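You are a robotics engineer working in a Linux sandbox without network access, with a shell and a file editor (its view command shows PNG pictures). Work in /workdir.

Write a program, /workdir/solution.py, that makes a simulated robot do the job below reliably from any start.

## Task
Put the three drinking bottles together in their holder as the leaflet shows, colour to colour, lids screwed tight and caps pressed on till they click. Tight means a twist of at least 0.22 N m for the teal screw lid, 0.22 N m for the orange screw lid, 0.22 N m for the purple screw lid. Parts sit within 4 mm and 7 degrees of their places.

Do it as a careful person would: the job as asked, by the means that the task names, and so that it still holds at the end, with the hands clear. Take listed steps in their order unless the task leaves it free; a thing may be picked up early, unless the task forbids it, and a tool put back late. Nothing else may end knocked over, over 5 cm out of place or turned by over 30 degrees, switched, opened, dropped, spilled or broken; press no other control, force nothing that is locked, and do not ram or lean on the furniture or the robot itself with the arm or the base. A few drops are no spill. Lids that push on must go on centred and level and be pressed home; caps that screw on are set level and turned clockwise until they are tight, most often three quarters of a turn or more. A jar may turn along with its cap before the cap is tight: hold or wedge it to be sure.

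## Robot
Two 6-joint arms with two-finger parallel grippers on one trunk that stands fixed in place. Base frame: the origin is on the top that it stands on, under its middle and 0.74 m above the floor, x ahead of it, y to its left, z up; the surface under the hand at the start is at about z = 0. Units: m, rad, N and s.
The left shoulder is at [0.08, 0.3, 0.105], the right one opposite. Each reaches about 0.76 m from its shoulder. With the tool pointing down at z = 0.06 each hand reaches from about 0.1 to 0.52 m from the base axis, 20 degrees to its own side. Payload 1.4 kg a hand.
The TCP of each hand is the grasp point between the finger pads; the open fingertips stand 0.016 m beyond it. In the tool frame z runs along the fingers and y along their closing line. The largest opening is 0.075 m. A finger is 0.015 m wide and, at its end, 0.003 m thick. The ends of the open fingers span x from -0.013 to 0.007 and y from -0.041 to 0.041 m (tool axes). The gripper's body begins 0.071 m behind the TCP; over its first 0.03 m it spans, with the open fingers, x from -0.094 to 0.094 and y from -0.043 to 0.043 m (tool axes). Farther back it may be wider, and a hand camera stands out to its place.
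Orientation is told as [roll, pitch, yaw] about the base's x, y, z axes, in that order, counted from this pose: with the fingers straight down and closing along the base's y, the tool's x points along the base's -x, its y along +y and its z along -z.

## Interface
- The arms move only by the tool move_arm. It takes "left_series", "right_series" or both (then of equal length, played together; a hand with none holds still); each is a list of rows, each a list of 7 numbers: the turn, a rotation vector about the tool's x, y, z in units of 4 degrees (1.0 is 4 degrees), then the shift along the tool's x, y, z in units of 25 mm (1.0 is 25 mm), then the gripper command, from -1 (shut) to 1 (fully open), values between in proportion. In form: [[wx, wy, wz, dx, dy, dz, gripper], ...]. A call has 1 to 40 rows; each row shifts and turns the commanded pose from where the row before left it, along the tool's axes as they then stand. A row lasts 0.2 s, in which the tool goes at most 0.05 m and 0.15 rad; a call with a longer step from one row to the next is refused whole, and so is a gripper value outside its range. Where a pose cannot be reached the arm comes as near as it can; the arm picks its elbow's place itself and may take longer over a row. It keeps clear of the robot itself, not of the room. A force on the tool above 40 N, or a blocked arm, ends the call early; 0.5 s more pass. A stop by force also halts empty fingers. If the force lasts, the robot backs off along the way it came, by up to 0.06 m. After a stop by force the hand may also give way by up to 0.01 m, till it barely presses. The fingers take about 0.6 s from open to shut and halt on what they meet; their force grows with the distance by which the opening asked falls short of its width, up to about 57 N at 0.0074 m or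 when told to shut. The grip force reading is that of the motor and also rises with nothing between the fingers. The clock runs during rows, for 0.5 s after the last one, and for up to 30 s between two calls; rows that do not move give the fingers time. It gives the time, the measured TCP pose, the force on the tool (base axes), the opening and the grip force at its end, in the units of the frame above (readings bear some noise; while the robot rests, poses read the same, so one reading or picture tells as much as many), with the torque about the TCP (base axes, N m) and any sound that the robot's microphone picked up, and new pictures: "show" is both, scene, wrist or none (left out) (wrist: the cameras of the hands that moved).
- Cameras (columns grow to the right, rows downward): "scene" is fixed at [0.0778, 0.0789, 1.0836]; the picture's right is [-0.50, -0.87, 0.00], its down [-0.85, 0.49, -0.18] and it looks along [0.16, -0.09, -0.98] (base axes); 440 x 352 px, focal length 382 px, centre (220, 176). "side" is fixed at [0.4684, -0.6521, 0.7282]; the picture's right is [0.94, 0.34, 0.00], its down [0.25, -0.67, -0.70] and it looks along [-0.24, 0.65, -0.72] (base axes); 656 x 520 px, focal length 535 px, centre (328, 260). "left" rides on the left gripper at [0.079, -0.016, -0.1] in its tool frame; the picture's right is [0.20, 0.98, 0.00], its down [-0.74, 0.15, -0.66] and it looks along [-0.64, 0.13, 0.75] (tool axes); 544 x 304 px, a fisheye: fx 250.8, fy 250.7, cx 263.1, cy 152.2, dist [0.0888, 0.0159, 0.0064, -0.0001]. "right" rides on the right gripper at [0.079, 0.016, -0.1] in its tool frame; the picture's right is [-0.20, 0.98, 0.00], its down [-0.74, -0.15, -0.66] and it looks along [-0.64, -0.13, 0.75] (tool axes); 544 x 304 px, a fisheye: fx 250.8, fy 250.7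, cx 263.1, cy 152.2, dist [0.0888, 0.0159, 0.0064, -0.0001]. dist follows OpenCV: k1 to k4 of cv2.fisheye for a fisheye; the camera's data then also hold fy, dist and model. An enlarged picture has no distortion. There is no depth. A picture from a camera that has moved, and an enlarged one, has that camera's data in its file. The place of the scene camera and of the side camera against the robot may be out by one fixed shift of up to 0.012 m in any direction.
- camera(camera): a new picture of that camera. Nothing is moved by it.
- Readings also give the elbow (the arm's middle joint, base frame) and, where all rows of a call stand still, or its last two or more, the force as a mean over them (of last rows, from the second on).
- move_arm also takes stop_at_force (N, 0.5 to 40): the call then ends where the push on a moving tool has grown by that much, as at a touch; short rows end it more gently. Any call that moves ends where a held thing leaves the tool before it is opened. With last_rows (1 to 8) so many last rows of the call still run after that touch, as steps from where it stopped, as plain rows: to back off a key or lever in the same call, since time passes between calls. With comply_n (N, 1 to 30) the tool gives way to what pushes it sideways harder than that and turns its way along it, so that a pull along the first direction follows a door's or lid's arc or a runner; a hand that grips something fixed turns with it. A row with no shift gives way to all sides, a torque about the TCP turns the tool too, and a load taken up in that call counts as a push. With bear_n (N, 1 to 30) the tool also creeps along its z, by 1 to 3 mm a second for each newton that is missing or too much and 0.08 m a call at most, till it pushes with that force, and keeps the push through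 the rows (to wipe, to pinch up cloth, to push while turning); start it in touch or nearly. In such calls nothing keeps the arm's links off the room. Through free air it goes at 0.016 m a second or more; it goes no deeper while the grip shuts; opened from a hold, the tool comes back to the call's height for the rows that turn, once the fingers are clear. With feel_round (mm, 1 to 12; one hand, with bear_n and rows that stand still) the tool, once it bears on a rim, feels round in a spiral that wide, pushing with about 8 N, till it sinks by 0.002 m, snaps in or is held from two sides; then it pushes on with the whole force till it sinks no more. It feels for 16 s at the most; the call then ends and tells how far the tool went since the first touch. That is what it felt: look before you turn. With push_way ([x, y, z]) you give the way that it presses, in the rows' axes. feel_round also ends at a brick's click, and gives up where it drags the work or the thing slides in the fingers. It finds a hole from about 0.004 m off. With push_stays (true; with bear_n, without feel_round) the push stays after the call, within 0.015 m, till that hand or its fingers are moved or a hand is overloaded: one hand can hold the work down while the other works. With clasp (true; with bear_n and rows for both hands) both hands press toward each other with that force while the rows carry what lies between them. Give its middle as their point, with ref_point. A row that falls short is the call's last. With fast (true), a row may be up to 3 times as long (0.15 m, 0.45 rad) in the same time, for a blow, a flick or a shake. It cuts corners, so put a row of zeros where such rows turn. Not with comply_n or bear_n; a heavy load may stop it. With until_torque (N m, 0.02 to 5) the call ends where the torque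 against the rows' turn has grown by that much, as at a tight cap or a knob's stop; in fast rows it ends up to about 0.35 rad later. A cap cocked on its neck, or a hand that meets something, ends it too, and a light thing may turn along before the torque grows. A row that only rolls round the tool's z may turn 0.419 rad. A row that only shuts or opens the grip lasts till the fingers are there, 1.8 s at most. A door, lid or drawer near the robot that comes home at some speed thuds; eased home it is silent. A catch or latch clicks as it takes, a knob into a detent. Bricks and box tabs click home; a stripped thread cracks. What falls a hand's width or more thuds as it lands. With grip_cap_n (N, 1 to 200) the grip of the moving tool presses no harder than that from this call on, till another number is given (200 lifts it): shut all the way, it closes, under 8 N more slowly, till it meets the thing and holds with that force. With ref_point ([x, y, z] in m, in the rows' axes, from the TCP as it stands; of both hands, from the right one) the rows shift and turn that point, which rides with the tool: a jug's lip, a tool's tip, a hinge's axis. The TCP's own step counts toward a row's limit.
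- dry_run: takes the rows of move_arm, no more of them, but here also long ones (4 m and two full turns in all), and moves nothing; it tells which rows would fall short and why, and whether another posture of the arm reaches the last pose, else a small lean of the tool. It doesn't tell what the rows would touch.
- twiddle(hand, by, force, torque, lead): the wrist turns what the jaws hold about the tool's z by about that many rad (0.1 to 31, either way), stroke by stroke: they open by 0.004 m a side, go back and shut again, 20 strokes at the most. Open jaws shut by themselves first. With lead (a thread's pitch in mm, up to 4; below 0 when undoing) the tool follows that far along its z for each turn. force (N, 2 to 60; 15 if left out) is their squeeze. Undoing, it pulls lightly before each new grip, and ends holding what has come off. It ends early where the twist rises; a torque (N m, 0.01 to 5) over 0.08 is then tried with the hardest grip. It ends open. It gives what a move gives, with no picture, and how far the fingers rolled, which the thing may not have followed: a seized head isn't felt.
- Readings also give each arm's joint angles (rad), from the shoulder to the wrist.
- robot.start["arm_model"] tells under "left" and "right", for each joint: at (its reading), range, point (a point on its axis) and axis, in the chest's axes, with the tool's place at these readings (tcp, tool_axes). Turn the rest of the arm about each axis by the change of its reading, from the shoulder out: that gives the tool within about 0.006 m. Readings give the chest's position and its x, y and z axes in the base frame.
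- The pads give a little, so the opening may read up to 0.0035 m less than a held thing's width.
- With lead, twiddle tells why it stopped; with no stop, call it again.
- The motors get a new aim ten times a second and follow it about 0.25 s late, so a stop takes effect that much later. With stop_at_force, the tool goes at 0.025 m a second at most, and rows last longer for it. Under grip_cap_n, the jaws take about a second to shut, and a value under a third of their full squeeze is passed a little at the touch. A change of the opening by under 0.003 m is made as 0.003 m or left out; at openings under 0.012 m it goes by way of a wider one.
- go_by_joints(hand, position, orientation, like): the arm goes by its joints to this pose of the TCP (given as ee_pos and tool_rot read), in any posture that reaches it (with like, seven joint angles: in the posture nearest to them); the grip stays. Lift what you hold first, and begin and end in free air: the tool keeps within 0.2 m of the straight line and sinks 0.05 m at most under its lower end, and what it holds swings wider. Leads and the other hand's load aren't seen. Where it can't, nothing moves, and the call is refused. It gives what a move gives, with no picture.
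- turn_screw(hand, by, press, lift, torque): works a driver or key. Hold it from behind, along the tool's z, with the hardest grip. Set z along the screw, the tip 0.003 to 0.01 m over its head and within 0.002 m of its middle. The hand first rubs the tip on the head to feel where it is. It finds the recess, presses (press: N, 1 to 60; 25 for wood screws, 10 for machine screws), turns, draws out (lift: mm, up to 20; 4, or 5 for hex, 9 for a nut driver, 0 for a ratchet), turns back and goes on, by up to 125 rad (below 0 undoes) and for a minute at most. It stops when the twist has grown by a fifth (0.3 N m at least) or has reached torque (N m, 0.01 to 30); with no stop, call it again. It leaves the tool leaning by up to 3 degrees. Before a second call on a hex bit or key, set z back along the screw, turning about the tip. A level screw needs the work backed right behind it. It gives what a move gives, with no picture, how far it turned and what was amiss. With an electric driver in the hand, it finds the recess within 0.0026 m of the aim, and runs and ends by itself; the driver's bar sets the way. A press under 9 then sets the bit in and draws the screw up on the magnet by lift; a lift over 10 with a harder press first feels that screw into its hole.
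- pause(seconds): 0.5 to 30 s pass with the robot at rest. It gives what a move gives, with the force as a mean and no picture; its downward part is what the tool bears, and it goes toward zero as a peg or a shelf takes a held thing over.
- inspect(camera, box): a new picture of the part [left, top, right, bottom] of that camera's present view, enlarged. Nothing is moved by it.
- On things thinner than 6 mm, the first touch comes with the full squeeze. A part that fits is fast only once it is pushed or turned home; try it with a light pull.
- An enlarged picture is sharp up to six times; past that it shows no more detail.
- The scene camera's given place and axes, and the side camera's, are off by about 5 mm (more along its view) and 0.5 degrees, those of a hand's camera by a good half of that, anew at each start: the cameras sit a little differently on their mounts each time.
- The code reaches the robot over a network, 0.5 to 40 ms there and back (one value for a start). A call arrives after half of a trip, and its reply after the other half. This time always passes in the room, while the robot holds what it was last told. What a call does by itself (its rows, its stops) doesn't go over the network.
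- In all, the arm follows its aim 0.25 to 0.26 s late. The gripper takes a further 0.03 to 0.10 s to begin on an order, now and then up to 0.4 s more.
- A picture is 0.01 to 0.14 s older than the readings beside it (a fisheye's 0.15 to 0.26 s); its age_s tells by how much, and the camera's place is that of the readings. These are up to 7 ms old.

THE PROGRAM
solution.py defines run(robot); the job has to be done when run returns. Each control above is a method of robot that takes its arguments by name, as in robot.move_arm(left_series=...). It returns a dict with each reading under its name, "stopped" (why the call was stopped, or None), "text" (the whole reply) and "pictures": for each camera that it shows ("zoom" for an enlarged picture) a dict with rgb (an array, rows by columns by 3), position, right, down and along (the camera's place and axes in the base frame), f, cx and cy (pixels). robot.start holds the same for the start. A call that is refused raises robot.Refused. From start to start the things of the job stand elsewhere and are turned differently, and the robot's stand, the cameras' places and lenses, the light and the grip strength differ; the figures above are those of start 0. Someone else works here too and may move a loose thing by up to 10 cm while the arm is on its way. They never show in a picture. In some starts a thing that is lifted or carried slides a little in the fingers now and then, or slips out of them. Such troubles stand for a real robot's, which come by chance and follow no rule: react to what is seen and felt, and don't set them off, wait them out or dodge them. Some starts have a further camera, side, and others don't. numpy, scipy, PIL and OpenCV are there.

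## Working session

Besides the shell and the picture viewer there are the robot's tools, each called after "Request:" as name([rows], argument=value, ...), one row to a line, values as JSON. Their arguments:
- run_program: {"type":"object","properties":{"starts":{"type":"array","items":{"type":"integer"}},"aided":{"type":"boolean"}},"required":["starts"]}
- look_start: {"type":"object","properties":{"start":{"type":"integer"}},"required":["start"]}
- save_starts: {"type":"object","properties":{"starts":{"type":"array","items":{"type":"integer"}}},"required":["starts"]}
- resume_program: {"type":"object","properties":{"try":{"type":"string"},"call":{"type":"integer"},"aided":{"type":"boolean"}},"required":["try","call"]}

Start 0 reads:
clock: 0.0
left_ee_pos: [0.3985, 0.2971, 0.1163]
left_tool_rot: [-0.003, 0.017, 0.0]
left_wrist_force: [-0.6, 0.1, 0.1]
left_torque: [-0.02, 0.0, 0.01]
left_grip_width: 0.0749
left_finger_force: 0.0
left_joint angles: [0.005, 0.45, 0.0, 1.311, 1.4, 1.567, 0.007]
left_elbow: [0.195, 0.2989, 0.3429]
right_ee_pos: [0.3952, -0.2969, 0.122]
right_tool_rot: [0.003, 0.037, 0.0]
right_wrist_force: [-0.3, -0.1, 0.0]
right_torque: [-0.02, -0.02, 0.0]
right_grip_width: 0.0749
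right_finger_force: 0.1
right_joint angles: [0.005, 0.459, 0.0, 1.279, 1.442, 1.566, 0.007]
right_elbow: [0.1972, -0.2992, 0.3421]
chest position: [0.0, 0.0001, 0.1051]
chest axes: [[1.0, 0.0, 0.0], [0.0, 1.0, 0.0], [0.0, 0.0, 1.0]]
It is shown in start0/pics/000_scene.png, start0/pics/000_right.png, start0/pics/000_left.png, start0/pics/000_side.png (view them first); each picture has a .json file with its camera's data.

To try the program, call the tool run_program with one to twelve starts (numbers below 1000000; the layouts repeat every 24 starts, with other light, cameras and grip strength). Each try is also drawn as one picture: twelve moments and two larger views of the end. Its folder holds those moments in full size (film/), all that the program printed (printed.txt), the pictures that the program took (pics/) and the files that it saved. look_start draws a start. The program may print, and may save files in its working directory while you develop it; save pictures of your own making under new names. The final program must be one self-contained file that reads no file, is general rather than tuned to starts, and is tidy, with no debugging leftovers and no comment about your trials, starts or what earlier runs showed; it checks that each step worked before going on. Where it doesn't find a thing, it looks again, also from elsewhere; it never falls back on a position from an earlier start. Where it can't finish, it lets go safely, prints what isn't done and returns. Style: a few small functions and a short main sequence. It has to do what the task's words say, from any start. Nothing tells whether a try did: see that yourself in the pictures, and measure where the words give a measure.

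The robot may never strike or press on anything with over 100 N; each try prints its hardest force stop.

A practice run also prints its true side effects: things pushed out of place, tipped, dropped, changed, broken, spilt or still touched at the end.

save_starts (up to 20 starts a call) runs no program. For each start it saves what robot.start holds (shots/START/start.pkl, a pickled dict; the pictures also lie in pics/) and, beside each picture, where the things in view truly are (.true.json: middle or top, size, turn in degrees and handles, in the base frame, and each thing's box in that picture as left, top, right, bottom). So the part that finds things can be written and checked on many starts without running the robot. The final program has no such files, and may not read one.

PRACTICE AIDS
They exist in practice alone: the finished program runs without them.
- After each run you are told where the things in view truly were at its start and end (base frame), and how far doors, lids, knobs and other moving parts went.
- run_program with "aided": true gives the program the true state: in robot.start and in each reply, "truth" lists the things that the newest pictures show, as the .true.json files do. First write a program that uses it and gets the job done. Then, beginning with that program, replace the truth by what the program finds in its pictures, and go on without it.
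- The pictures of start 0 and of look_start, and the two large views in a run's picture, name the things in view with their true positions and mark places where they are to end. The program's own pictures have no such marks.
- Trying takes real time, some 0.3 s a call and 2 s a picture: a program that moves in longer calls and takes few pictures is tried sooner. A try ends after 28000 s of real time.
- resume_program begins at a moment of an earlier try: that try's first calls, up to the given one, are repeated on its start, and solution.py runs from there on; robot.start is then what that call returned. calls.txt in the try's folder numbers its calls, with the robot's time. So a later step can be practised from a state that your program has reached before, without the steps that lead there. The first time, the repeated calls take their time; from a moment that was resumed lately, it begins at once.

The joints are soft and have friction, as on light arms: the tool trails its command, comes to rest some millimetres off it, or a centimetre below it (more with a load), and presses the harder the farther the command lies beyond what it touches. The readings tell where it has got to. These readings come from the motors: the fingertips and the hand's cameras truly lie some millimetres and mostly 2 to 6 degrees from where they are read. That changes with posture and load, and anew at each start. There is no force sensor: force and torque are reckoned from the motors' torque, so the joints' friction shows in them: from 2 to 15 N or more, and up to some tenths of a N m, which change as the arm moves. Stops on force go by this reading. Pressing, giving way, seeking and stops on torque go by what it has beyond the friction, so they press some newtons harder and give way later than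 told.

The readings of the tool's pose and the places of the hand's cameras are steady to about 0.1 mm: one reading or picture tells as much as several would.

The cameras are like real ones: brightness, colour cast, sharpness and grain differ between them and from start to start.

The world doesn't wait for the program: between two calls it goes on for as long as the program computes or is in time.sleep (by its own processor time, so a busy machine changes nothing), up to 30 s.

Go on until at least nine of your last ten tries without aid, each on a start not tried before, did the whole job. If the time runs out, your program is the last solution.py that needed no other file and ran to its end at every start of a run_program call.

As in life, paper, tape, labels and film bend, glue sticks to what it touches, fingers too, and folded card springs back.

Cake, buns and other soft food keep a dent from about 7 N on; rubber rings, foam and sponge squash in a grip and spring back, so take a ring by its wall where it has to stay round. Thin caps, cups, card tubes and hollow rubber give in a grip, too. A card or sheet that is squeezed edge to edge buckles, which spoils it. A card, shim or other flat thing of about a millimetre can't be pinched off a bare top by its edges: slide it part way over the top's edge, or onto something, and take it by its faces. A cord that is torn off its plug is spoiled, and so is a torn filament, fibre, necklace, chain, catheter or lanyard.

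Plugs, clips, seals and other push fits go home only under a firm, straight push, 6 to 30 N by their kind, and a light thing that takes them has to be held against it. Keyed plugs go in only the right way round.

```bash
cd /workdir; ls -laR . | head -50; nproc; free -g; python3 -c "import cv2, scipy, numpy; print(cv2.__version__, scipy.__version__, numpy.__version__)"; pip list 2>/dev/null | head -50
```

```text
.:
total 16
drwxr-xr-x  4 agent agent 4096 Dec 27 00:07 .
drwxr-xr-x 22 root  root  4096 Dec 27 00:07 ..
drwxr-xr-x  2 agent agent 4096 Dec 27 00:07 pics
drwxr-xr-x  3 agent agent 4096 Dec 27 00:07 start0

./pics:
total 8
drwxr-xr-x 2 agent agent 4096 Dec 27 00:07 .
drwxr-xr-x 4 agent agent 4096 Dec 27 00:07 ..

./start0:
total 12
drwxr-xr-x 3 agent agent 4096 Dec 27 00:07 .
drwxr-xr-x 4 agent agent 4096 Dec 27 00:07 ..
drwxr-xr-x 2 agent agent 4096 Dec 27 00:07 pics

./start0/pics:
total 1304
drwxr-xr-x 2 agent agent   4096 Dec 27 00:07 .
drwxr-xr-x 3 agent agent   4096 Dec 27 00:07 ..
-rw-r--r-- 1 agent agent    273 Jan  1  1970 000_left.json
-rw-r--r-- 1 agent agent 228390 Jan  1  1970 000_left.png
-rw-r--r-- 1 agent agent    277 Jan  1  1970 000_right.json
-rw-r--r-- 1 agent agent 207852 Jan  1  1970 000_right.png
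-rw-r--r-- 1 agent agent    198 Jan  1  1970 000_scene.json
-rw-r--r-- 1 agent agent 270247 Jan  1  1970 000_scene.png
-rw-r--r-- 1 agent agent    197 Jan  1  1970 000_side.json
-rw-r--r-- 1 agent agent 601039 Jan  1  1970 000_side.png
2
               total        used        free      shared  buff/cache   available
Mem:               3           0           3           0           0           3
Swap:              0           0           0
4.12.0 1.16.1 2.3.5
```

View /workdir/start0/pics/000_scene.png

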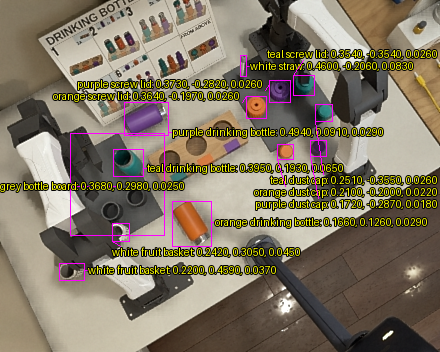

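View /workdir/start0/pics/000_side.png

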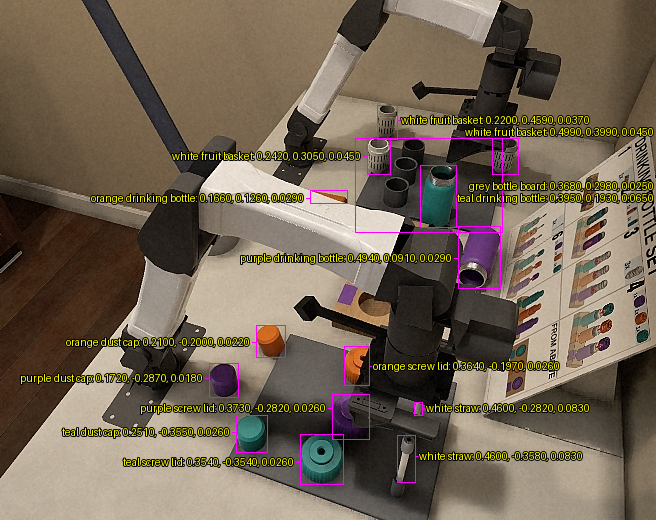

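View /workdir/start0/pics/000_left.png

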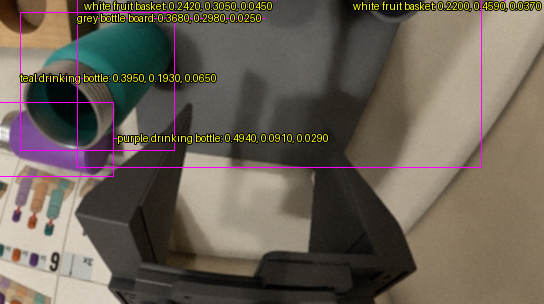

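View /workdir/start0/pics/000_right.png

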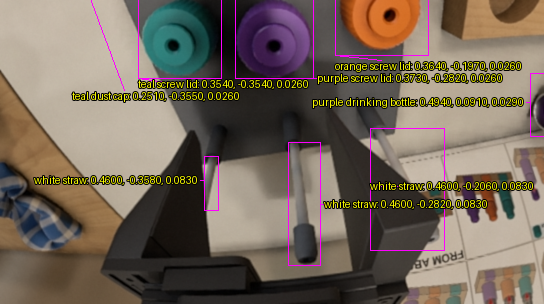

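Request:
save_starts(starts=[0,1,2,3,4,5,6,7,8,9,10,11])

```text
shots/0: start.pkl, pics/000_scene.true.json, pics/000_right.true.json, pics/000_left.true.json, pics/000_side.true.json
shots/1: start.pkl, pics/000_scene.true.json, pics/000_right.true.json, pics/000_left.true.json, pics/000_side.true.json
shots/2: start.pkl, pics/000_scene.true.json, pics/000_right.true.json, pics/000_left.true.json, pics/000_side.true.json
shots/3: start.pkl, pics/000_scene.true.json, pics/000_right.true.json, pics/000_left.true.json, pics/000_side.true.json
shots/4: start.pkl, pics/000_scene.true.json, pics/000_right.true.json, pics/000_left.true.json, pics/000_side.true.json
shots/5: start.pkl, pics/000_scene.true.json, pics/000_right.true.json, pics/000_left.true.json, pics/000_side.true.json
shots/6: start.pkl, pics/000_scene.true.json, pics/000_right.true.json, pics/000_left.true.json, pics/000_side.true.json
shots/7: start.pkl, pics/000_scene.true.json, pics/000_right.true.json, pics/000_left.true.json, pics/000_side.true.json
shots/8: start.pkl, pics/000_scene.true.json, pics/000_right.true.json, pics/000_left.true.json, pics/000_side.true.json
shots/9: start.pkl, pics/000_scene.true.json, pics/000_right.true.json, pics/000_left.true.json, pics/000_side.true.json
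shots/10: start.pkl, pics/000_scene.true.json, pics/000_right.true.json, pics/000_left.true.json, pics/000_side.true.json
shots/11: start.pkl, pics/000_scene.true.json, pics/000_right.true.json, pics/000_left.true.json, pics/000_side.true.json
```

```bash
cd /workdir; cat start0/pics/*.json; ls -R shots | head -40
```

```text
{"position": [0.3218, 0.2815, 0.2176], "right": [-0.2032, 0.9791, 0.001], "down": [0.7505, 0.1551, 0.6424], "along": [0.6288, 0.1313, -0.7663], "f": 250.8, "cx": 263.1, "cy": 152.2, "fy": 250.7, "dist": [0.0888, 0.0159, 0.0064, -0.0001], "model": "fisheye", "age_s": 0.159}{"position": [0.3201, -0.2806, 0.2254], "right": [0.2033, 0.9791, -0.0028], "down": [0.7628, -0.1566, 0.6274], "along": [0.6138, -0.1297, -0.7787], "f": 250.8, "cx": 263.1, "cy": 152.2, "fy": 250.7, "dist": [0.0888, 0.0159, 0.0064, -0.0001], "model": "fisheye", "age_s": 0.186}{"position": [0.0778, 0.0789, 1.0836], "right": [-0.4991, -0.8666, 0.0], "down": [-0.8518, 0.4905, -0.184], "along": [0.1594, -0.0918, -0.9829], "f": 382.1, "cx": 220.0, "cy": 176.0, "age_s": 0.094}{"position": [0.4684, -0.6521, 0.7282], "right": [0.9397, 0.3421, 0.0], "down": [0.2453, -0.6738, -0.697], "along": [-0.2384, 0.6549, -0.7171], "f": 535.1, "cx": 328.0, "cy": 260.0, "age_s": 0.118}shots:
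0
1
10
11
2
3
4
5
6
7
8
9

shots/0:
pics
start.pkl

shots/0/pics:
000_left.json
000_left.png
000_left.true.json
000_right.json
000_right.png
000_right.true.json
000_scene.json
000_scene.png
000_scene.true.json
000_side.json
000_side.png
000_side.true.json

shots/1:
pics
start.pkl

shots/1/pics:
000_left.json
000_left.png
000_left.true.json
```

```bash
cd /workdir; cat shots/0/pics/000_scene.true.json; echo; cat shots/0/pics/000_side.true.json; echo; python3 -c "
import pickle,numpy as np
s=pickle.load(open('shots/0/start.pkl','rb'))
for k,v in s.items():
    if k=='pictures':
        for c,p in v.items(): print(c,{a:(b.shape if a=='rgb' else b) for a,b in p.items()})
    else: print(k,':',v)
"
```

```text
{"time_s": 0.0, "things": [{"name": "teal drinking bottle", "centre": [0.395, 0.193, 0.065], "size": [0.058, 0.058, 0.114], "yaw": 21.0, "tilt": 0, "foot_top_z": [0.008, 0.122], "box": [113, 149, 143, 176]}, {"name": "white fruit basket", "centre": [0.22, 0.459, 0.037], "size": [0.046, 0.046, 0.074], "yaw": -73.0, "tilt": 0, "foot_top_z": [0.0, 0.074], "box": [59, 263, 84, 280]}, {"name": "white straw", "centre": [0.46, -0.206, 0.083], "size": [0.014, 0.014, 0.15], "yaw": -90.0, "tilt": 0, "foot_top_z": [0.008, 0.158], "box": [240, 55, 246, 76]}, {"name": "orange drinking bottle", "centre": [0.166, 0.126, 0.029], "size": [0.058, 0.058, 0.114], "yaw": 93.0, "tilt": 90, "foot_top_z": [-0.006, 0.064], "box": [172, 201, 211, 246]}, {"name": "white fruit basket", "centre": [0.242, 0.305, 0.045], "size": [0.046, 0.046, 0.074], "yaw": 57.0, "tilt": 0, "foot_top_z": [0.008, 0.082], "box": [112, 223, 129, 241]}, {"name": "white straw", "centre": [0.46, -0.282, 0.083], "size": [0.014, 0.014, 0.15], "yaw": -90.0, "tilt": 0, "foot_top_z": [0.008, 0.158]}, {"name": "purple drinking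 bottle", "centre": [0.494, 0.091, 0.029], "size": [0.058, 0.058, 0.114], "yaw": 176.0, "tilt": 90, "foot_top_z": [-0.012, 0.07], "box": [124, 102, 168, 135]}, {"name": "white fruit basket", "centre": [0.499, 0.399, 0.045], "size": [0.046, 0.046, 0.074], "yaw": -85.0, "tilt": 0, "foot_top_z": [0.008, 0.082]}, {"name": "white straw", "centre": [0.46, -0.358, 0.083], "size": [0.014, 0.014, 0.15], "yaw": -90.0, "tilt": 0, "foot_top_z": [0.008, 0.158]}, {"name": "teal screw lid", "centre": [0.354, -0.354, 0.026], "size": [0.055, 0.055, 0.036], "yaw": 180.0, "tilt": 0, "foot_top_z": [0.008, 0.044], "box": [293, 75, 314, 95]}, {"name": "teal dust cap", "centre": [0.251, -0.355, 0.026], "size": [0.038, 0.038, 0.036], "yaw": 26.0, "tilt": 0, "foot_top_z": [0.008, 0.044], "box": [315, 104, 332, 121]}, {"name": "orange screw lid", "centre": [0.364, -0.197, 0.026], "size": [0.055, 0.055, 0.036], "yaw": 145.0, "tilt": 0, "foot_top_z": [0.008, 0.044], "box": [246, 96, 266, 118]}, {"name": "orange dust cap", "centre": [0.21, -0.2, 0.022], "size": [0.038, 0.038, 0.036], "yaw": -46.0, "tilt": 13, "foot_top_z": [-0.002, 0.045], "box": [277, 144, 293, 159]}, {"name": "purple screw lid", "centre": [0.373, -0.282, 0.026], "size": [0.055, 0.055, 0.036], "yaw": -90.0, "tilt": 0, "foot_top_z": [0.008, 0.044], "box": [269, 80, 290, 102]}, {"name": "purple dust cap", "centre": [0.172, -0.287, 0.018], "size": [0.038, 0.038, 0.036], "yaw": -92.0, "tilt": 0, "foot_top_z": [0.0, 0.036], "box": [310, 140, 326, 156]}, {"name": "grey bottle board", "centre": [0.368, 0.298, 0.025], "size": [0.23, 0.276, 0.05], "yaw": -90.0, "tilt": 0, "foot_top_z": [0.0, 0.05], "box": [70, 133, 164, 235]}]}
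{"time_s": 0.0, "things": [{"name": "teal drinking bottle", "centre": [0.395, 0.193, 0.065], "size": [0.058, 0.058, 0.114], "yaw": 21.0, "tilt": 0, "foot_top_z": [0.008, 0.122], "box": [420, 165, 456, 227]}, {"name": "white fruit basket", "centre": [0.22, 0.459, 0.037], "size": [0.046, 0.046, 0.074], "yaw": -73.0, "tilt": 0, "foot_top_z": [0.0, 0.074], "box": [377, 105, 397, 139]}, {"name": "white straw", "centre": [0.46, -0.206, 0.083], "size": [0.014, 0.014, 0.15], "yaw": -90.0, "tilt": 0, "foot_top_z": [0.008, 0.158]}, {"name": "orange drinking bottle", "centre": [0.166, 0.126, 0.029], "size": [0.058, 0.058, 0.114], "yaw": 93.0, "tilt": 90, "foot_top_z": [-0.006, 0.064], "box": [310, 190, 347, 203]}, {"name": "white fruit basket", "centre": [0.242, 0.305, 0.045], "size": [0.046, 0.046, 0.074], "yaw": 57.0, "tilt": 0, "foot_top_z": [0.008, 0.082], "box": [367, 138, 390, 174]}, {"name": "white straw", "centre": [0.46, -0.282, 0.083], "size": [0.014, 0.014, 0.15], "yaw": -90.0, "tilt": 0, "foot_top_z": [0.008, 0.158], "box": [414, 402, 422, 415]}, {"name": "purple drinking bottle", "centre": [0.494, 0.091, 0.029], "size": [0.058, 0.058, 0.114], "yaw": 176.0, "tilt": 90, "foot_top_z": [-0.012, 0.07], "box": [458, 226, 500, 288]}, {"name": "white fruit basket", "centre": [0.499, 0.399, 0.045], "size": [0.046, 0.046, 0.074], "yaw": -85.0, "tilt": 0, "foot_top_z": [0.008, 0.082], "box": [492, 138, 518, 174]}, {"name": "white straw", "centre": [0.46, -0.358, 0.083], "size": [0.014, 0.014, 0.15], "yaw": -90.0, "tilt": 0, "foot_top_z": [0.008, 0.158], "box": [397, 435, 415, 482]}, {"name": "teal screw lid", "centre": [0.354, -0.354, 0.026], "size": [0.055, 0.055, 0.036], "yaw": 180.0, "tilt": 0, "foot_top_z": [0.008, 0.044], "box": [300, 434, 343, 484]}, {"name": "teal dust cap",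 "centre": [0.251, -0.355, 0.026], "size": [0.038, 0.038, 0.036], "yaw": 26.0, "tilt": 0, "foot_top_z": [0.008, 0.044], "box": [236, 415, 267, 452]}, {"name": "orange screw lid", "centre": [0.364, -0.197, 0.026], "size": [0.055, 0.055, 0.036], "yaw": 145.0, "tilt": 0, "foot_top_z": [0.008, 0.044], "box": [344, 346, 369, 385]}, {"name": "orange dust cap", "centre": [0.21, -0.2, 0.022], "size": [0.038, 0.038, 0.036], "yaw": -46.0, "tilt": 13, "foot_top_z": [-0.002, 0.045], "box": [256, 325, 285, 357]}, {"name": "purple screw lid", "centre": [0.373, -0.282, 0.026], "size": [0.055, 0.055, 0.036], "yaw": -90.0, "tilt": 0, "foot_top_z": [0.008, 0.044], "box": [332, 394, 369, 439]}, {"name": "purple dust cap", "centre": [0.172, -0.287, 0.018], "size": [0.038, 0.038, 0.036], "yaw": -92.0, "tilt": 0, "foot_top_z": [0.0, 0.036], "box": [209, 363, 238, 397]}, {"name": "grey bottle board", "centre": [0.368, 0.298, 0.025], "size": [0.23, 0.276, 0.05], "yaw": -90.0, "tilt": 0, "foot_top_z": [0.0, 0.05], "box": [355, 138, 502, 232]}]}
stopped : None
text : clock: 0.0
left_ee_pos: [0.3985, 0.2971, 0.1163]
left_tool_rot: [-0.003, 0.017, 0.0]
left_wrist_force: [-0.6, 0.1, 0.1]
left_torque: [-0.02, 0.0, 0.01]
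left_grip_width: 0.0749
left_finger_force: 0.0
left_joint angles: [0.005, 0.45, 0.0, 1.311, 1.4, 1.567, 0.007]
left_elbow: [0.195, 0.2989, 0.3429]
right_ee_pos: [0.3952, -0.2969, 0.122]
right_tool_rot: [0.003, 0.037, 0.0]
right_wrist_force: [-0.3, -0.1, 0.0]
right_torque: [-0.02, -0.02, 0.0]
right_grip_width: 0.0749
right_finger_force: 0.1
right_joint angles: [0.005, 0.459, 0.0, 1.279, 1.442, 1.566, 0.007]
right_elbow: [0.1972, -0.2992, 0.3421]
chest position: [0.0, 0.0001, 0.1051]
chest axes: [[1.0, 0.0, 0.0], [0.0, 1.0, 0.0], [0.0, 0.0, 1.0]]
clock : 0.0
left_ee_pos : [0.3985, 0.2971, 0.1163]
left_tool_rot : [-0.003, 0.017, 0.0]
left_wrist_force : [-0.6, 0.1, 0.1]
left_torque : [-0.02, 0.0, 0.01]
left_grip_width : 0.0749
left_finger_force : 0.0
left_joint angles : [0.005, 0.45, 0.0, 1.311, 1.4, 1.567, 0.007]
left_elbow : [0.195, 0.2989, 0.3429]
right_ee_pos : [0.3952, -0.2969, 0.122]
right_tool_rot : [0.003, 0.037, 0.0]
right_wrist_force : [-0.3, -0.1, 0.0]
right_torque : [-0.02, -0.02, 0.0]
right_grip_width : 0.0749
right_finger_force : 0.1
right_joint angles : [0.005, 0.459, 0.0, 1.279, 1.442, 1.566, 0.007]
right_elbow : [0.1972, -0.2992, 0.3421]
chest position : [0.0, 0.0001, 0.1051]
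chest axes : [[1.0, 0.0, 0.0], [0.0, 1.0, 0.0], [0.0, 0.0, 1.0]]
scene {'position': array([0.0778, 0.0789, 1.0836]), 'right': array([-0.4991, -0.8666,  0.    ]), 'down': array([-0.8518,  0.4905, -0.184 ]), 'along': array([ 0.1594, -0.0918, -0.9829]), 'f': 382.1, 'cx': 220.0, 'cy': 176.0, 'age_s': 0.094, 'rgb': (352, 440, 3)}
right {'position': array([ 0.3201, -0.2806,  0.2254]), 'right': array([ 0.2033,  0.9791, -0.0028]), 'down': array([ 0.7628, -0.1566,  0.6274]), 'along': array([ 0.6138, -0.1297, -0.7787]), 'f': 250.8, 'cx': 263.1, 'cy': 152.2, 'fy': 250.7, 'dist': array([ 0.0888,  0.0159,  0.0064, -0.0001]), 'model': 'fisheye', 'age_s': 0.186, 'rgb': (304, 544, 3)}
left {'position': array([0.3218, 0.2815, 0.2176]), 'right': array([-0.2032,  0.9791,  0.001 ]), 'down': array([0.7505, 0.1551, 0.6424]), 'along': array([ 0.6288,  0.1313, -0.7663]), 'f': 250.8, 'cx': 263.1, 'cy': 152.2, 'fy': 250.7, 'dist': array([ 0.0888,  0.0159,  0.0064, -0.0001]), 'model': 'fisheye', 'age_s': 0.159, 'rgb': (304, 544, 3)}
side {'position': array([ 0.4684, -0.6521,  0.7282]), 'right': array([0.9397, 0.3421, 0.    ]), 'down': array([ 0.2453, -0.6738, -0.697 ]), 'along': array([-0.2384,  0.6549, -0.7171]), 'f': 535.1, 'cx': 328.0, 'cy': 260.0, 'age_s': 0.118, 'rgb': (520, 656, 3)}
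arm_model : {'left': {'at': [0.00593, 0.4496, 0.0, 1.31004, 1.3994, 1.56696, 0.00646], 'range': [[-2.58309, 3.01942], [-1.53589, 2.05949], [0.0, 0.0], [0.03491, 3.05433], [-1.53589, 1.53589], [0.03491, 3.10669], [-2.05949, 2.05949]], 'point': [[0.06, 0.3, -0.0409], [0.08, 0.2999, 0.0], [0.08, 0.2999, 0.0], [0.1947, 0.2992, 0.2378], [0.4467, 0.2977, 0.2507], [0.4849, 0.2975, 0.176], [0.4447, 0.2976, 0.1414]], 'axis': [[0.0, 0.0, -1.0], [0.0059, 1.0, 0.0], [0.0, 0.0, 0.0], [0.0059, 1.0, 0.0], [0.0059, 1.0, 0.0], [0.9998, -0.0059, -0.0175], [0.0175, 0.0037, 0.9998]], 'slides': [False, False, False, False, False, False, False], 'tcp': [0.3985, 0.2971, 0.0112], 'tool_axes': [[-0.9998, -0.0005, 0.0175], [-0.0006, 1.0, -0.0037], [-0.0175, -0.0037, -0.9998]]}, 'right': {'at': [0.00611, 0.45815, 0.0, 1.27898, 1.44164, 1.56626, 0.00628], 'range': [[-2.58309, 3.01942], [-1.53589, 2.05949], [0.0, 0.0], [0.03491, 3.05433], [-1.53589, 1.53589], [0.03491, 3.10669], [-2.05949, 2.05949]], 'point': [[0.06, -0.3, -0.0409], [0.08, -0.2999, 0.0], [0.08, -0.2999, 0.0], [0.1968, -0.2991, 0.2368], [0.4483, -0.2976, 0.2554], [0.485, -0.2974, 0.18], [0.4443, -0.2975, 0.1462]], 'axis': [[0.0, 0.0, 1.0], [-0.0061, 1.0, 0.0], [0.0, 0.0, 0.0], [-0.0061, 1.0, 0.0], [-0.0061, 1.0, 0.0], [-0.9993, -0.0061, 0.0371], [-0.0371, 0.0043, -0.9993]], 'slides': [False, False, False, False, False, False, False], 'tcp': [0.3954, -0.2969, 0.0169], 'tool_axes': [[-0.9993, 0.0002, 0.0371], [0.0004, 1.0, 0.0043], [-0.0371, 0.0043, -0.9993]]}}
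```

Request:
save_starts(starts=[12,13,14,15,16,17,18,19,20,21,22,23])

```text
shots/12: start.pkl, pics/000_scene.true.json, pics/000_right.true.json, pics/000_left.true.json, pics/000_side.true.json
shots/13: start.pkl, pics/000_scene.true.json, pics/000_right.true.json, pics/000_left.true.json, pics/000_side.true.json
shots/14: start.pkl, pics/000_scene.true.json, pics/000_right.true.json, pics/000_left.true.json, pics/000_side.true.json
shots/15: start.pkl, pics/000_scene.true.json, pics/000_right.true.json, pics/000_left.true.json, pics/000_side.true.json
shots/16: start.pkl, pics/000_scene.true.json, pics/000_right.true.json, pics/000_left.true.json, pics/000_side.true.json
shots/17: start.pkl, pics/000_scene.true.json, pics/000_right.true.json, pics/000_left.true.json, pics/000_side.true.json
shots/18: start.pkl, pics/000_scene.true.json, pics/000_right.true.json, pics/000_left.true.json, pics/000_side.true.json
shots/19: start.pkl, pics/000_scene.true.json, pics/000_right.true.json, pics/000_left.true.json, pics/000_side.true.json
shots/20: start.pkl, pics/000_scene.true.json, pics/000_right.true.json, pics/000_left.true.json, pics/000_side.true.json
shots/21: start.pkl, pics/000_scene.true.json, pics/000_right.true.json, pics/000_left.true.json, pics/000_side.true.json
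start 22: the simulator could not run this start; take another
shots/23: start.pkl, pics/000_scene.true.json, pics/000_right.true.json, pics/000_left.true.json, pics/000_side.true.json
```

```bash
cd /workdir; mkdir -p tools view; cat > tools/sheet.py <<'E'
import pickle,sys,numpy as np,cv2,os
def load(i): return pickle.load(open(f'/workdir/shots/{i}/start.pkl','rb'))
if __name__=='__main__':
    ids=[int(a) for a in sys.argv[3:]]
    cam=sys.argv[2]
    ims=[]
    for i in ids:
        s=load(i)
        if cam not in s['pictures']: continue
        im=s['pictures'][cam]['rgb'][:,:,::-1].copy()
        im=cv2.resize(im,None,fx=1.5,fy=1.5,interpolation=cv2.INTER_CUBIC) if cam=='scene' else im
        cv2.putText(im,str(i),(5,25),0,0.9,(0,255,255),2)
        ims.append(im)
    while len(ims)%3: ims.append(np.zeros_like(ims[0]))
    cv2.imwrite(sys.argv[1],np.vstack([np.hstack(ims[k:k+3]) for k in range(0,len(ims),3)]))
E
python3 tools/sheet.py view/a.png scene 0 1 2 3 4 5; python3 tools/sheet.py view/b.png scene 6 7 8 9 10 11
python3 - <<'E'
import pickle,json,os,numpy as np
np.set_printoptions(precision=3,suppress=True)
for i in range(24):
    if not os.path.exists(f'shots/{i}/start.pkl'): continue
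    s=pickle.load(open(f'shots/{i}/start.pkl','rb'))
    p=s['pictures']
    print(i,list(p),p['scene']['position'],p['scene']['along'],p['scene']['f'],p['scene']['rgb'].shape, (p['side']['position'],p['side']['f']) if 'side' in p else None, s['left_ee_pos'], s['chest position'], p['left']['f'])
E
```

```text
0 ['scene', 'right', 'left', 'side'] [0.078 0.079 1.084] [ 0.159 -0.092 -0.983] 382.1 (352, 440, 3) (array([ 0.468, -0.652,  0.728]), 535.1) [0.3985, 0.2971, 0.1163] [0.0, 0.0001, 0.1051] 250.8
1 ['scene', 'right', 'left', 'side'] [0.089 0.093 1.078] [ 0.255  0.079 -0.964] 374.3 (352, 440, 3) (array([-0.102, -1.169,  1.092]), 714.3) [0.2029, 0.6223, 0.1153] [0.0002, -0.0, 0.1049] 250.8
2 ['scene', 'right', 'left', 'side'] [0.409 0.433 1.062] [-0.105 -0.327 -0.939] 328.5 (352, 440, 3) (array([-1.453, -2.006,  0.659]), 714.3) [0.3874, 0.2205, 0.1278] [-0.0001, 0.0, 0.1048] 250.8
3 ['scene', 'right', 'left', 'side'] [0.444 0.306 1.111] [-0.093 -0.212 -0.973] 326.5 (352, 440, 3) (array([-0.291, -0.613,  0.537]), 591.0) [0.3978, 0.2969, 0.1052] [0.0, 0.0001, 0.1048] 250.8
4 ['scene', 'right', 'left', 'side'] [0.404 0.307 1.125] [-0.065 -0.192 -0.979] 299.1 (352, 440, 3) (array([-0.26 , -0.729,  0.913]), 714.3) [0.2254, 0.6122, 0.1147] [0.0, -0.0001, 0.1049] 250.8
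5 ['scene', 'right', 'left', 'side'] [0.473 0.434 1.348] [-0.127 -0.281 -0.951] 483.6 (352, 440, 3) (array([-0.203, -1.108,  0.438]), 714.3) [0.397, 0.297, 0.1146] [-0.0001, -0.0001, 0.1048] 250.8
6 ['scene', 'right', 'left', 'side'] [ 0.471 -0.08   1.099] [-0.169 -0.02  -0.986] 395.5 (352, 440, 3) (array([-0.057, -0.941,  1.071]), 625.5) [0.3971, 0.297, 0.1136] [-0.0001, 0.0, 0.1049] 250.8
7 ['scene', 'right', 'left', 'side'] [-0.095  0.211  1.422] [ 0.294 -0.012 -0.956] 483.6 (352, 440, 3) (array([-0.05 ,  0.658,  0.925]), 519.6) [0.3977, 0.2966, 0.1139] [0.0001, -0.0, 0.105] 250.8
8 ['scene', 'right', 'left', 'side'] [0.02  0.147 1.065] [ 0.314 -0.133 -0.94 ] 347.2 (352, 440, 3) (array([-0.026, -0.625,  0.757]), 525.4) [0.2472, 0.4888, 0.1132] [-0.0001, -0.0, 0.105] 250.8
9 ['scene', 'right', 'left', 'side'] [0.221 0.076 1.111] [ 0.083  0.001 -0.997] 341.7 (352, 440, 3) (array([-1.204, -2.128,  0.705]), 714.3) [0.1896, 0.5293, 0.1335] [-0.0002, 0.0, 0.1051] 250.8
10 ['scene', 'right', 'left', 'side'] [0.414 0.479 1.401] [-0.109 -0.22  -0.969] 483.6 (352, 440, 3) (array([ 0.098, -0.738,  0.379]), 714.3) [0.3961, 0.2968, 0.1376] [0.0, -0.0001, 0.105] 250.8
11 ['scene', 'right', 'left', 'side'] [0.302 0.215 1.131] [ 0.006 -0.097 -0.995] 315.5 (352, 440, 3) (array([-0.287, -0.466,  0.479]), 646.6) [0.2247, 0.6118, 0.1156] [-0.0, 0.0002, 0.105] 250.8
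12 ['scene', 'right', 'left', 'side'] [ 0.119 -0.014  1.053] [ 0.196 -0.058 -0.979] 424.1 (352, 440, 3) (array([-0.128, -0.762,  1.116]), 678.2) [0.3971, 0.2968, 0.1127] [-0.0, -0.0, 0.1048] 250.8
13 ['scene', 'right', 'left', 'side'] [0.135 0.099 1.041] [ 0.204 -0.034 -0.978] 382.8 (352, 440, 3) (array([ 0.367, -1.094,  1.299]), 714.3) [0.2122, 0.5158, 0.1271] [0.0001, -0.0001, 0.1051] 250.8
14 ['scene', 'right', 'left', 'side'] [0.014 0.348 1.088] [ 0.288 -0.2   -0.936] 356.1 (352, 440, 3) (array([-0.127, -0.912,  0.83 ]), 714.3) [0.1679, 0.5382, 0.1178] [-0.0001, -0.0001, 0.105] 250.8
15 ['scene', 'right', 'left', 'side'] [ 0.113 -0.141  1.056] [ 0.238  0.046 -0.97 ] 394.5 (352, 440, 3) (array([-0.041, -0.943,  0.973]), 714.3) [0.3977, 0.2968, 0.1132] [0.0001, 0.0001, 0.1049] 250.8
16 ['scene', 'right', 'left', 'side'] [0.033 0.344 1.102] [ 0.277 -0.113 -0.954] 368.9 (352, 440, 3) (array([-0.009, -0.247,  0.96 ]), 482.9) [0.1864, 0.6257, 0.1132] [-0.0001, -0.0001, 0.105] 250.8
17 ['scene', 'right', 'left', 'side'] [0.112 0.031 1.072] [ 0.249 -0.084 -0.965] 369.2 (352, 440, 3) (array([ 0.048, -0.651,  0.863]), 486.9) [0.3073, 0.2973, 0.118] [0.0001, -0.0, 0.1051] 250.8
18 ['scene', 'right', 'left', 'side'] [-0.104  0.379  1.418] [ 0.281 -0.205 -0.938] 483.6 (352, 440, 3) (array([-0.181, -0.856,  0.967]), 675.8) [0.3971, 0.2968, 0.1132] [-0.0001, -0.0, 0.1049] 250.8
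19 ['scene', 'right', 'left', 'side'] [0.338 0.432 1.115] [-0.057 -0.254 -0.966] 274.5 (352, 440, 3) (array([-0.512, -0.928,  1.264]), 714.3) [0.3951, 0.2966, 0.1282] [0.0001, 0.0, 0.105] 250.8
20 ['scene', 'right', 'left', 'side'] [0.058 0.123 1.051] [ 0.292  0.011 -0.957] 363.1 (352, 440, 3) (array([-0.043, -0.804,  0.965]), 661.6) [0.3984, 0.2971, 0.1122] [-0.0003, -0.0001, 0.105] 250.8
21 ['scene', 'right', 'left', 'side'] [-0.072 -0.012  0.631] [ 0.655 -0.09  -0.75 ] 215.3 (352, 440, 3) (array([ 0.303, -0.951,  1.131]), 661.5) [0.398, 0.297, 0.1148] [-0.0001, 0.0001, 0.105] 250.8
23 ['scene', 'right', 'left', 'side'] [ 0.025 -0.009  1.041] [ 0.313 -0.03  -0.949] 426.7 (352, 440, 3) (array([ 0.181, -1.283,  1.269]), 714.3) [0.3059, 0.2972, 0.1228] [0.0001, 0.0, 0.105] 250.8
```

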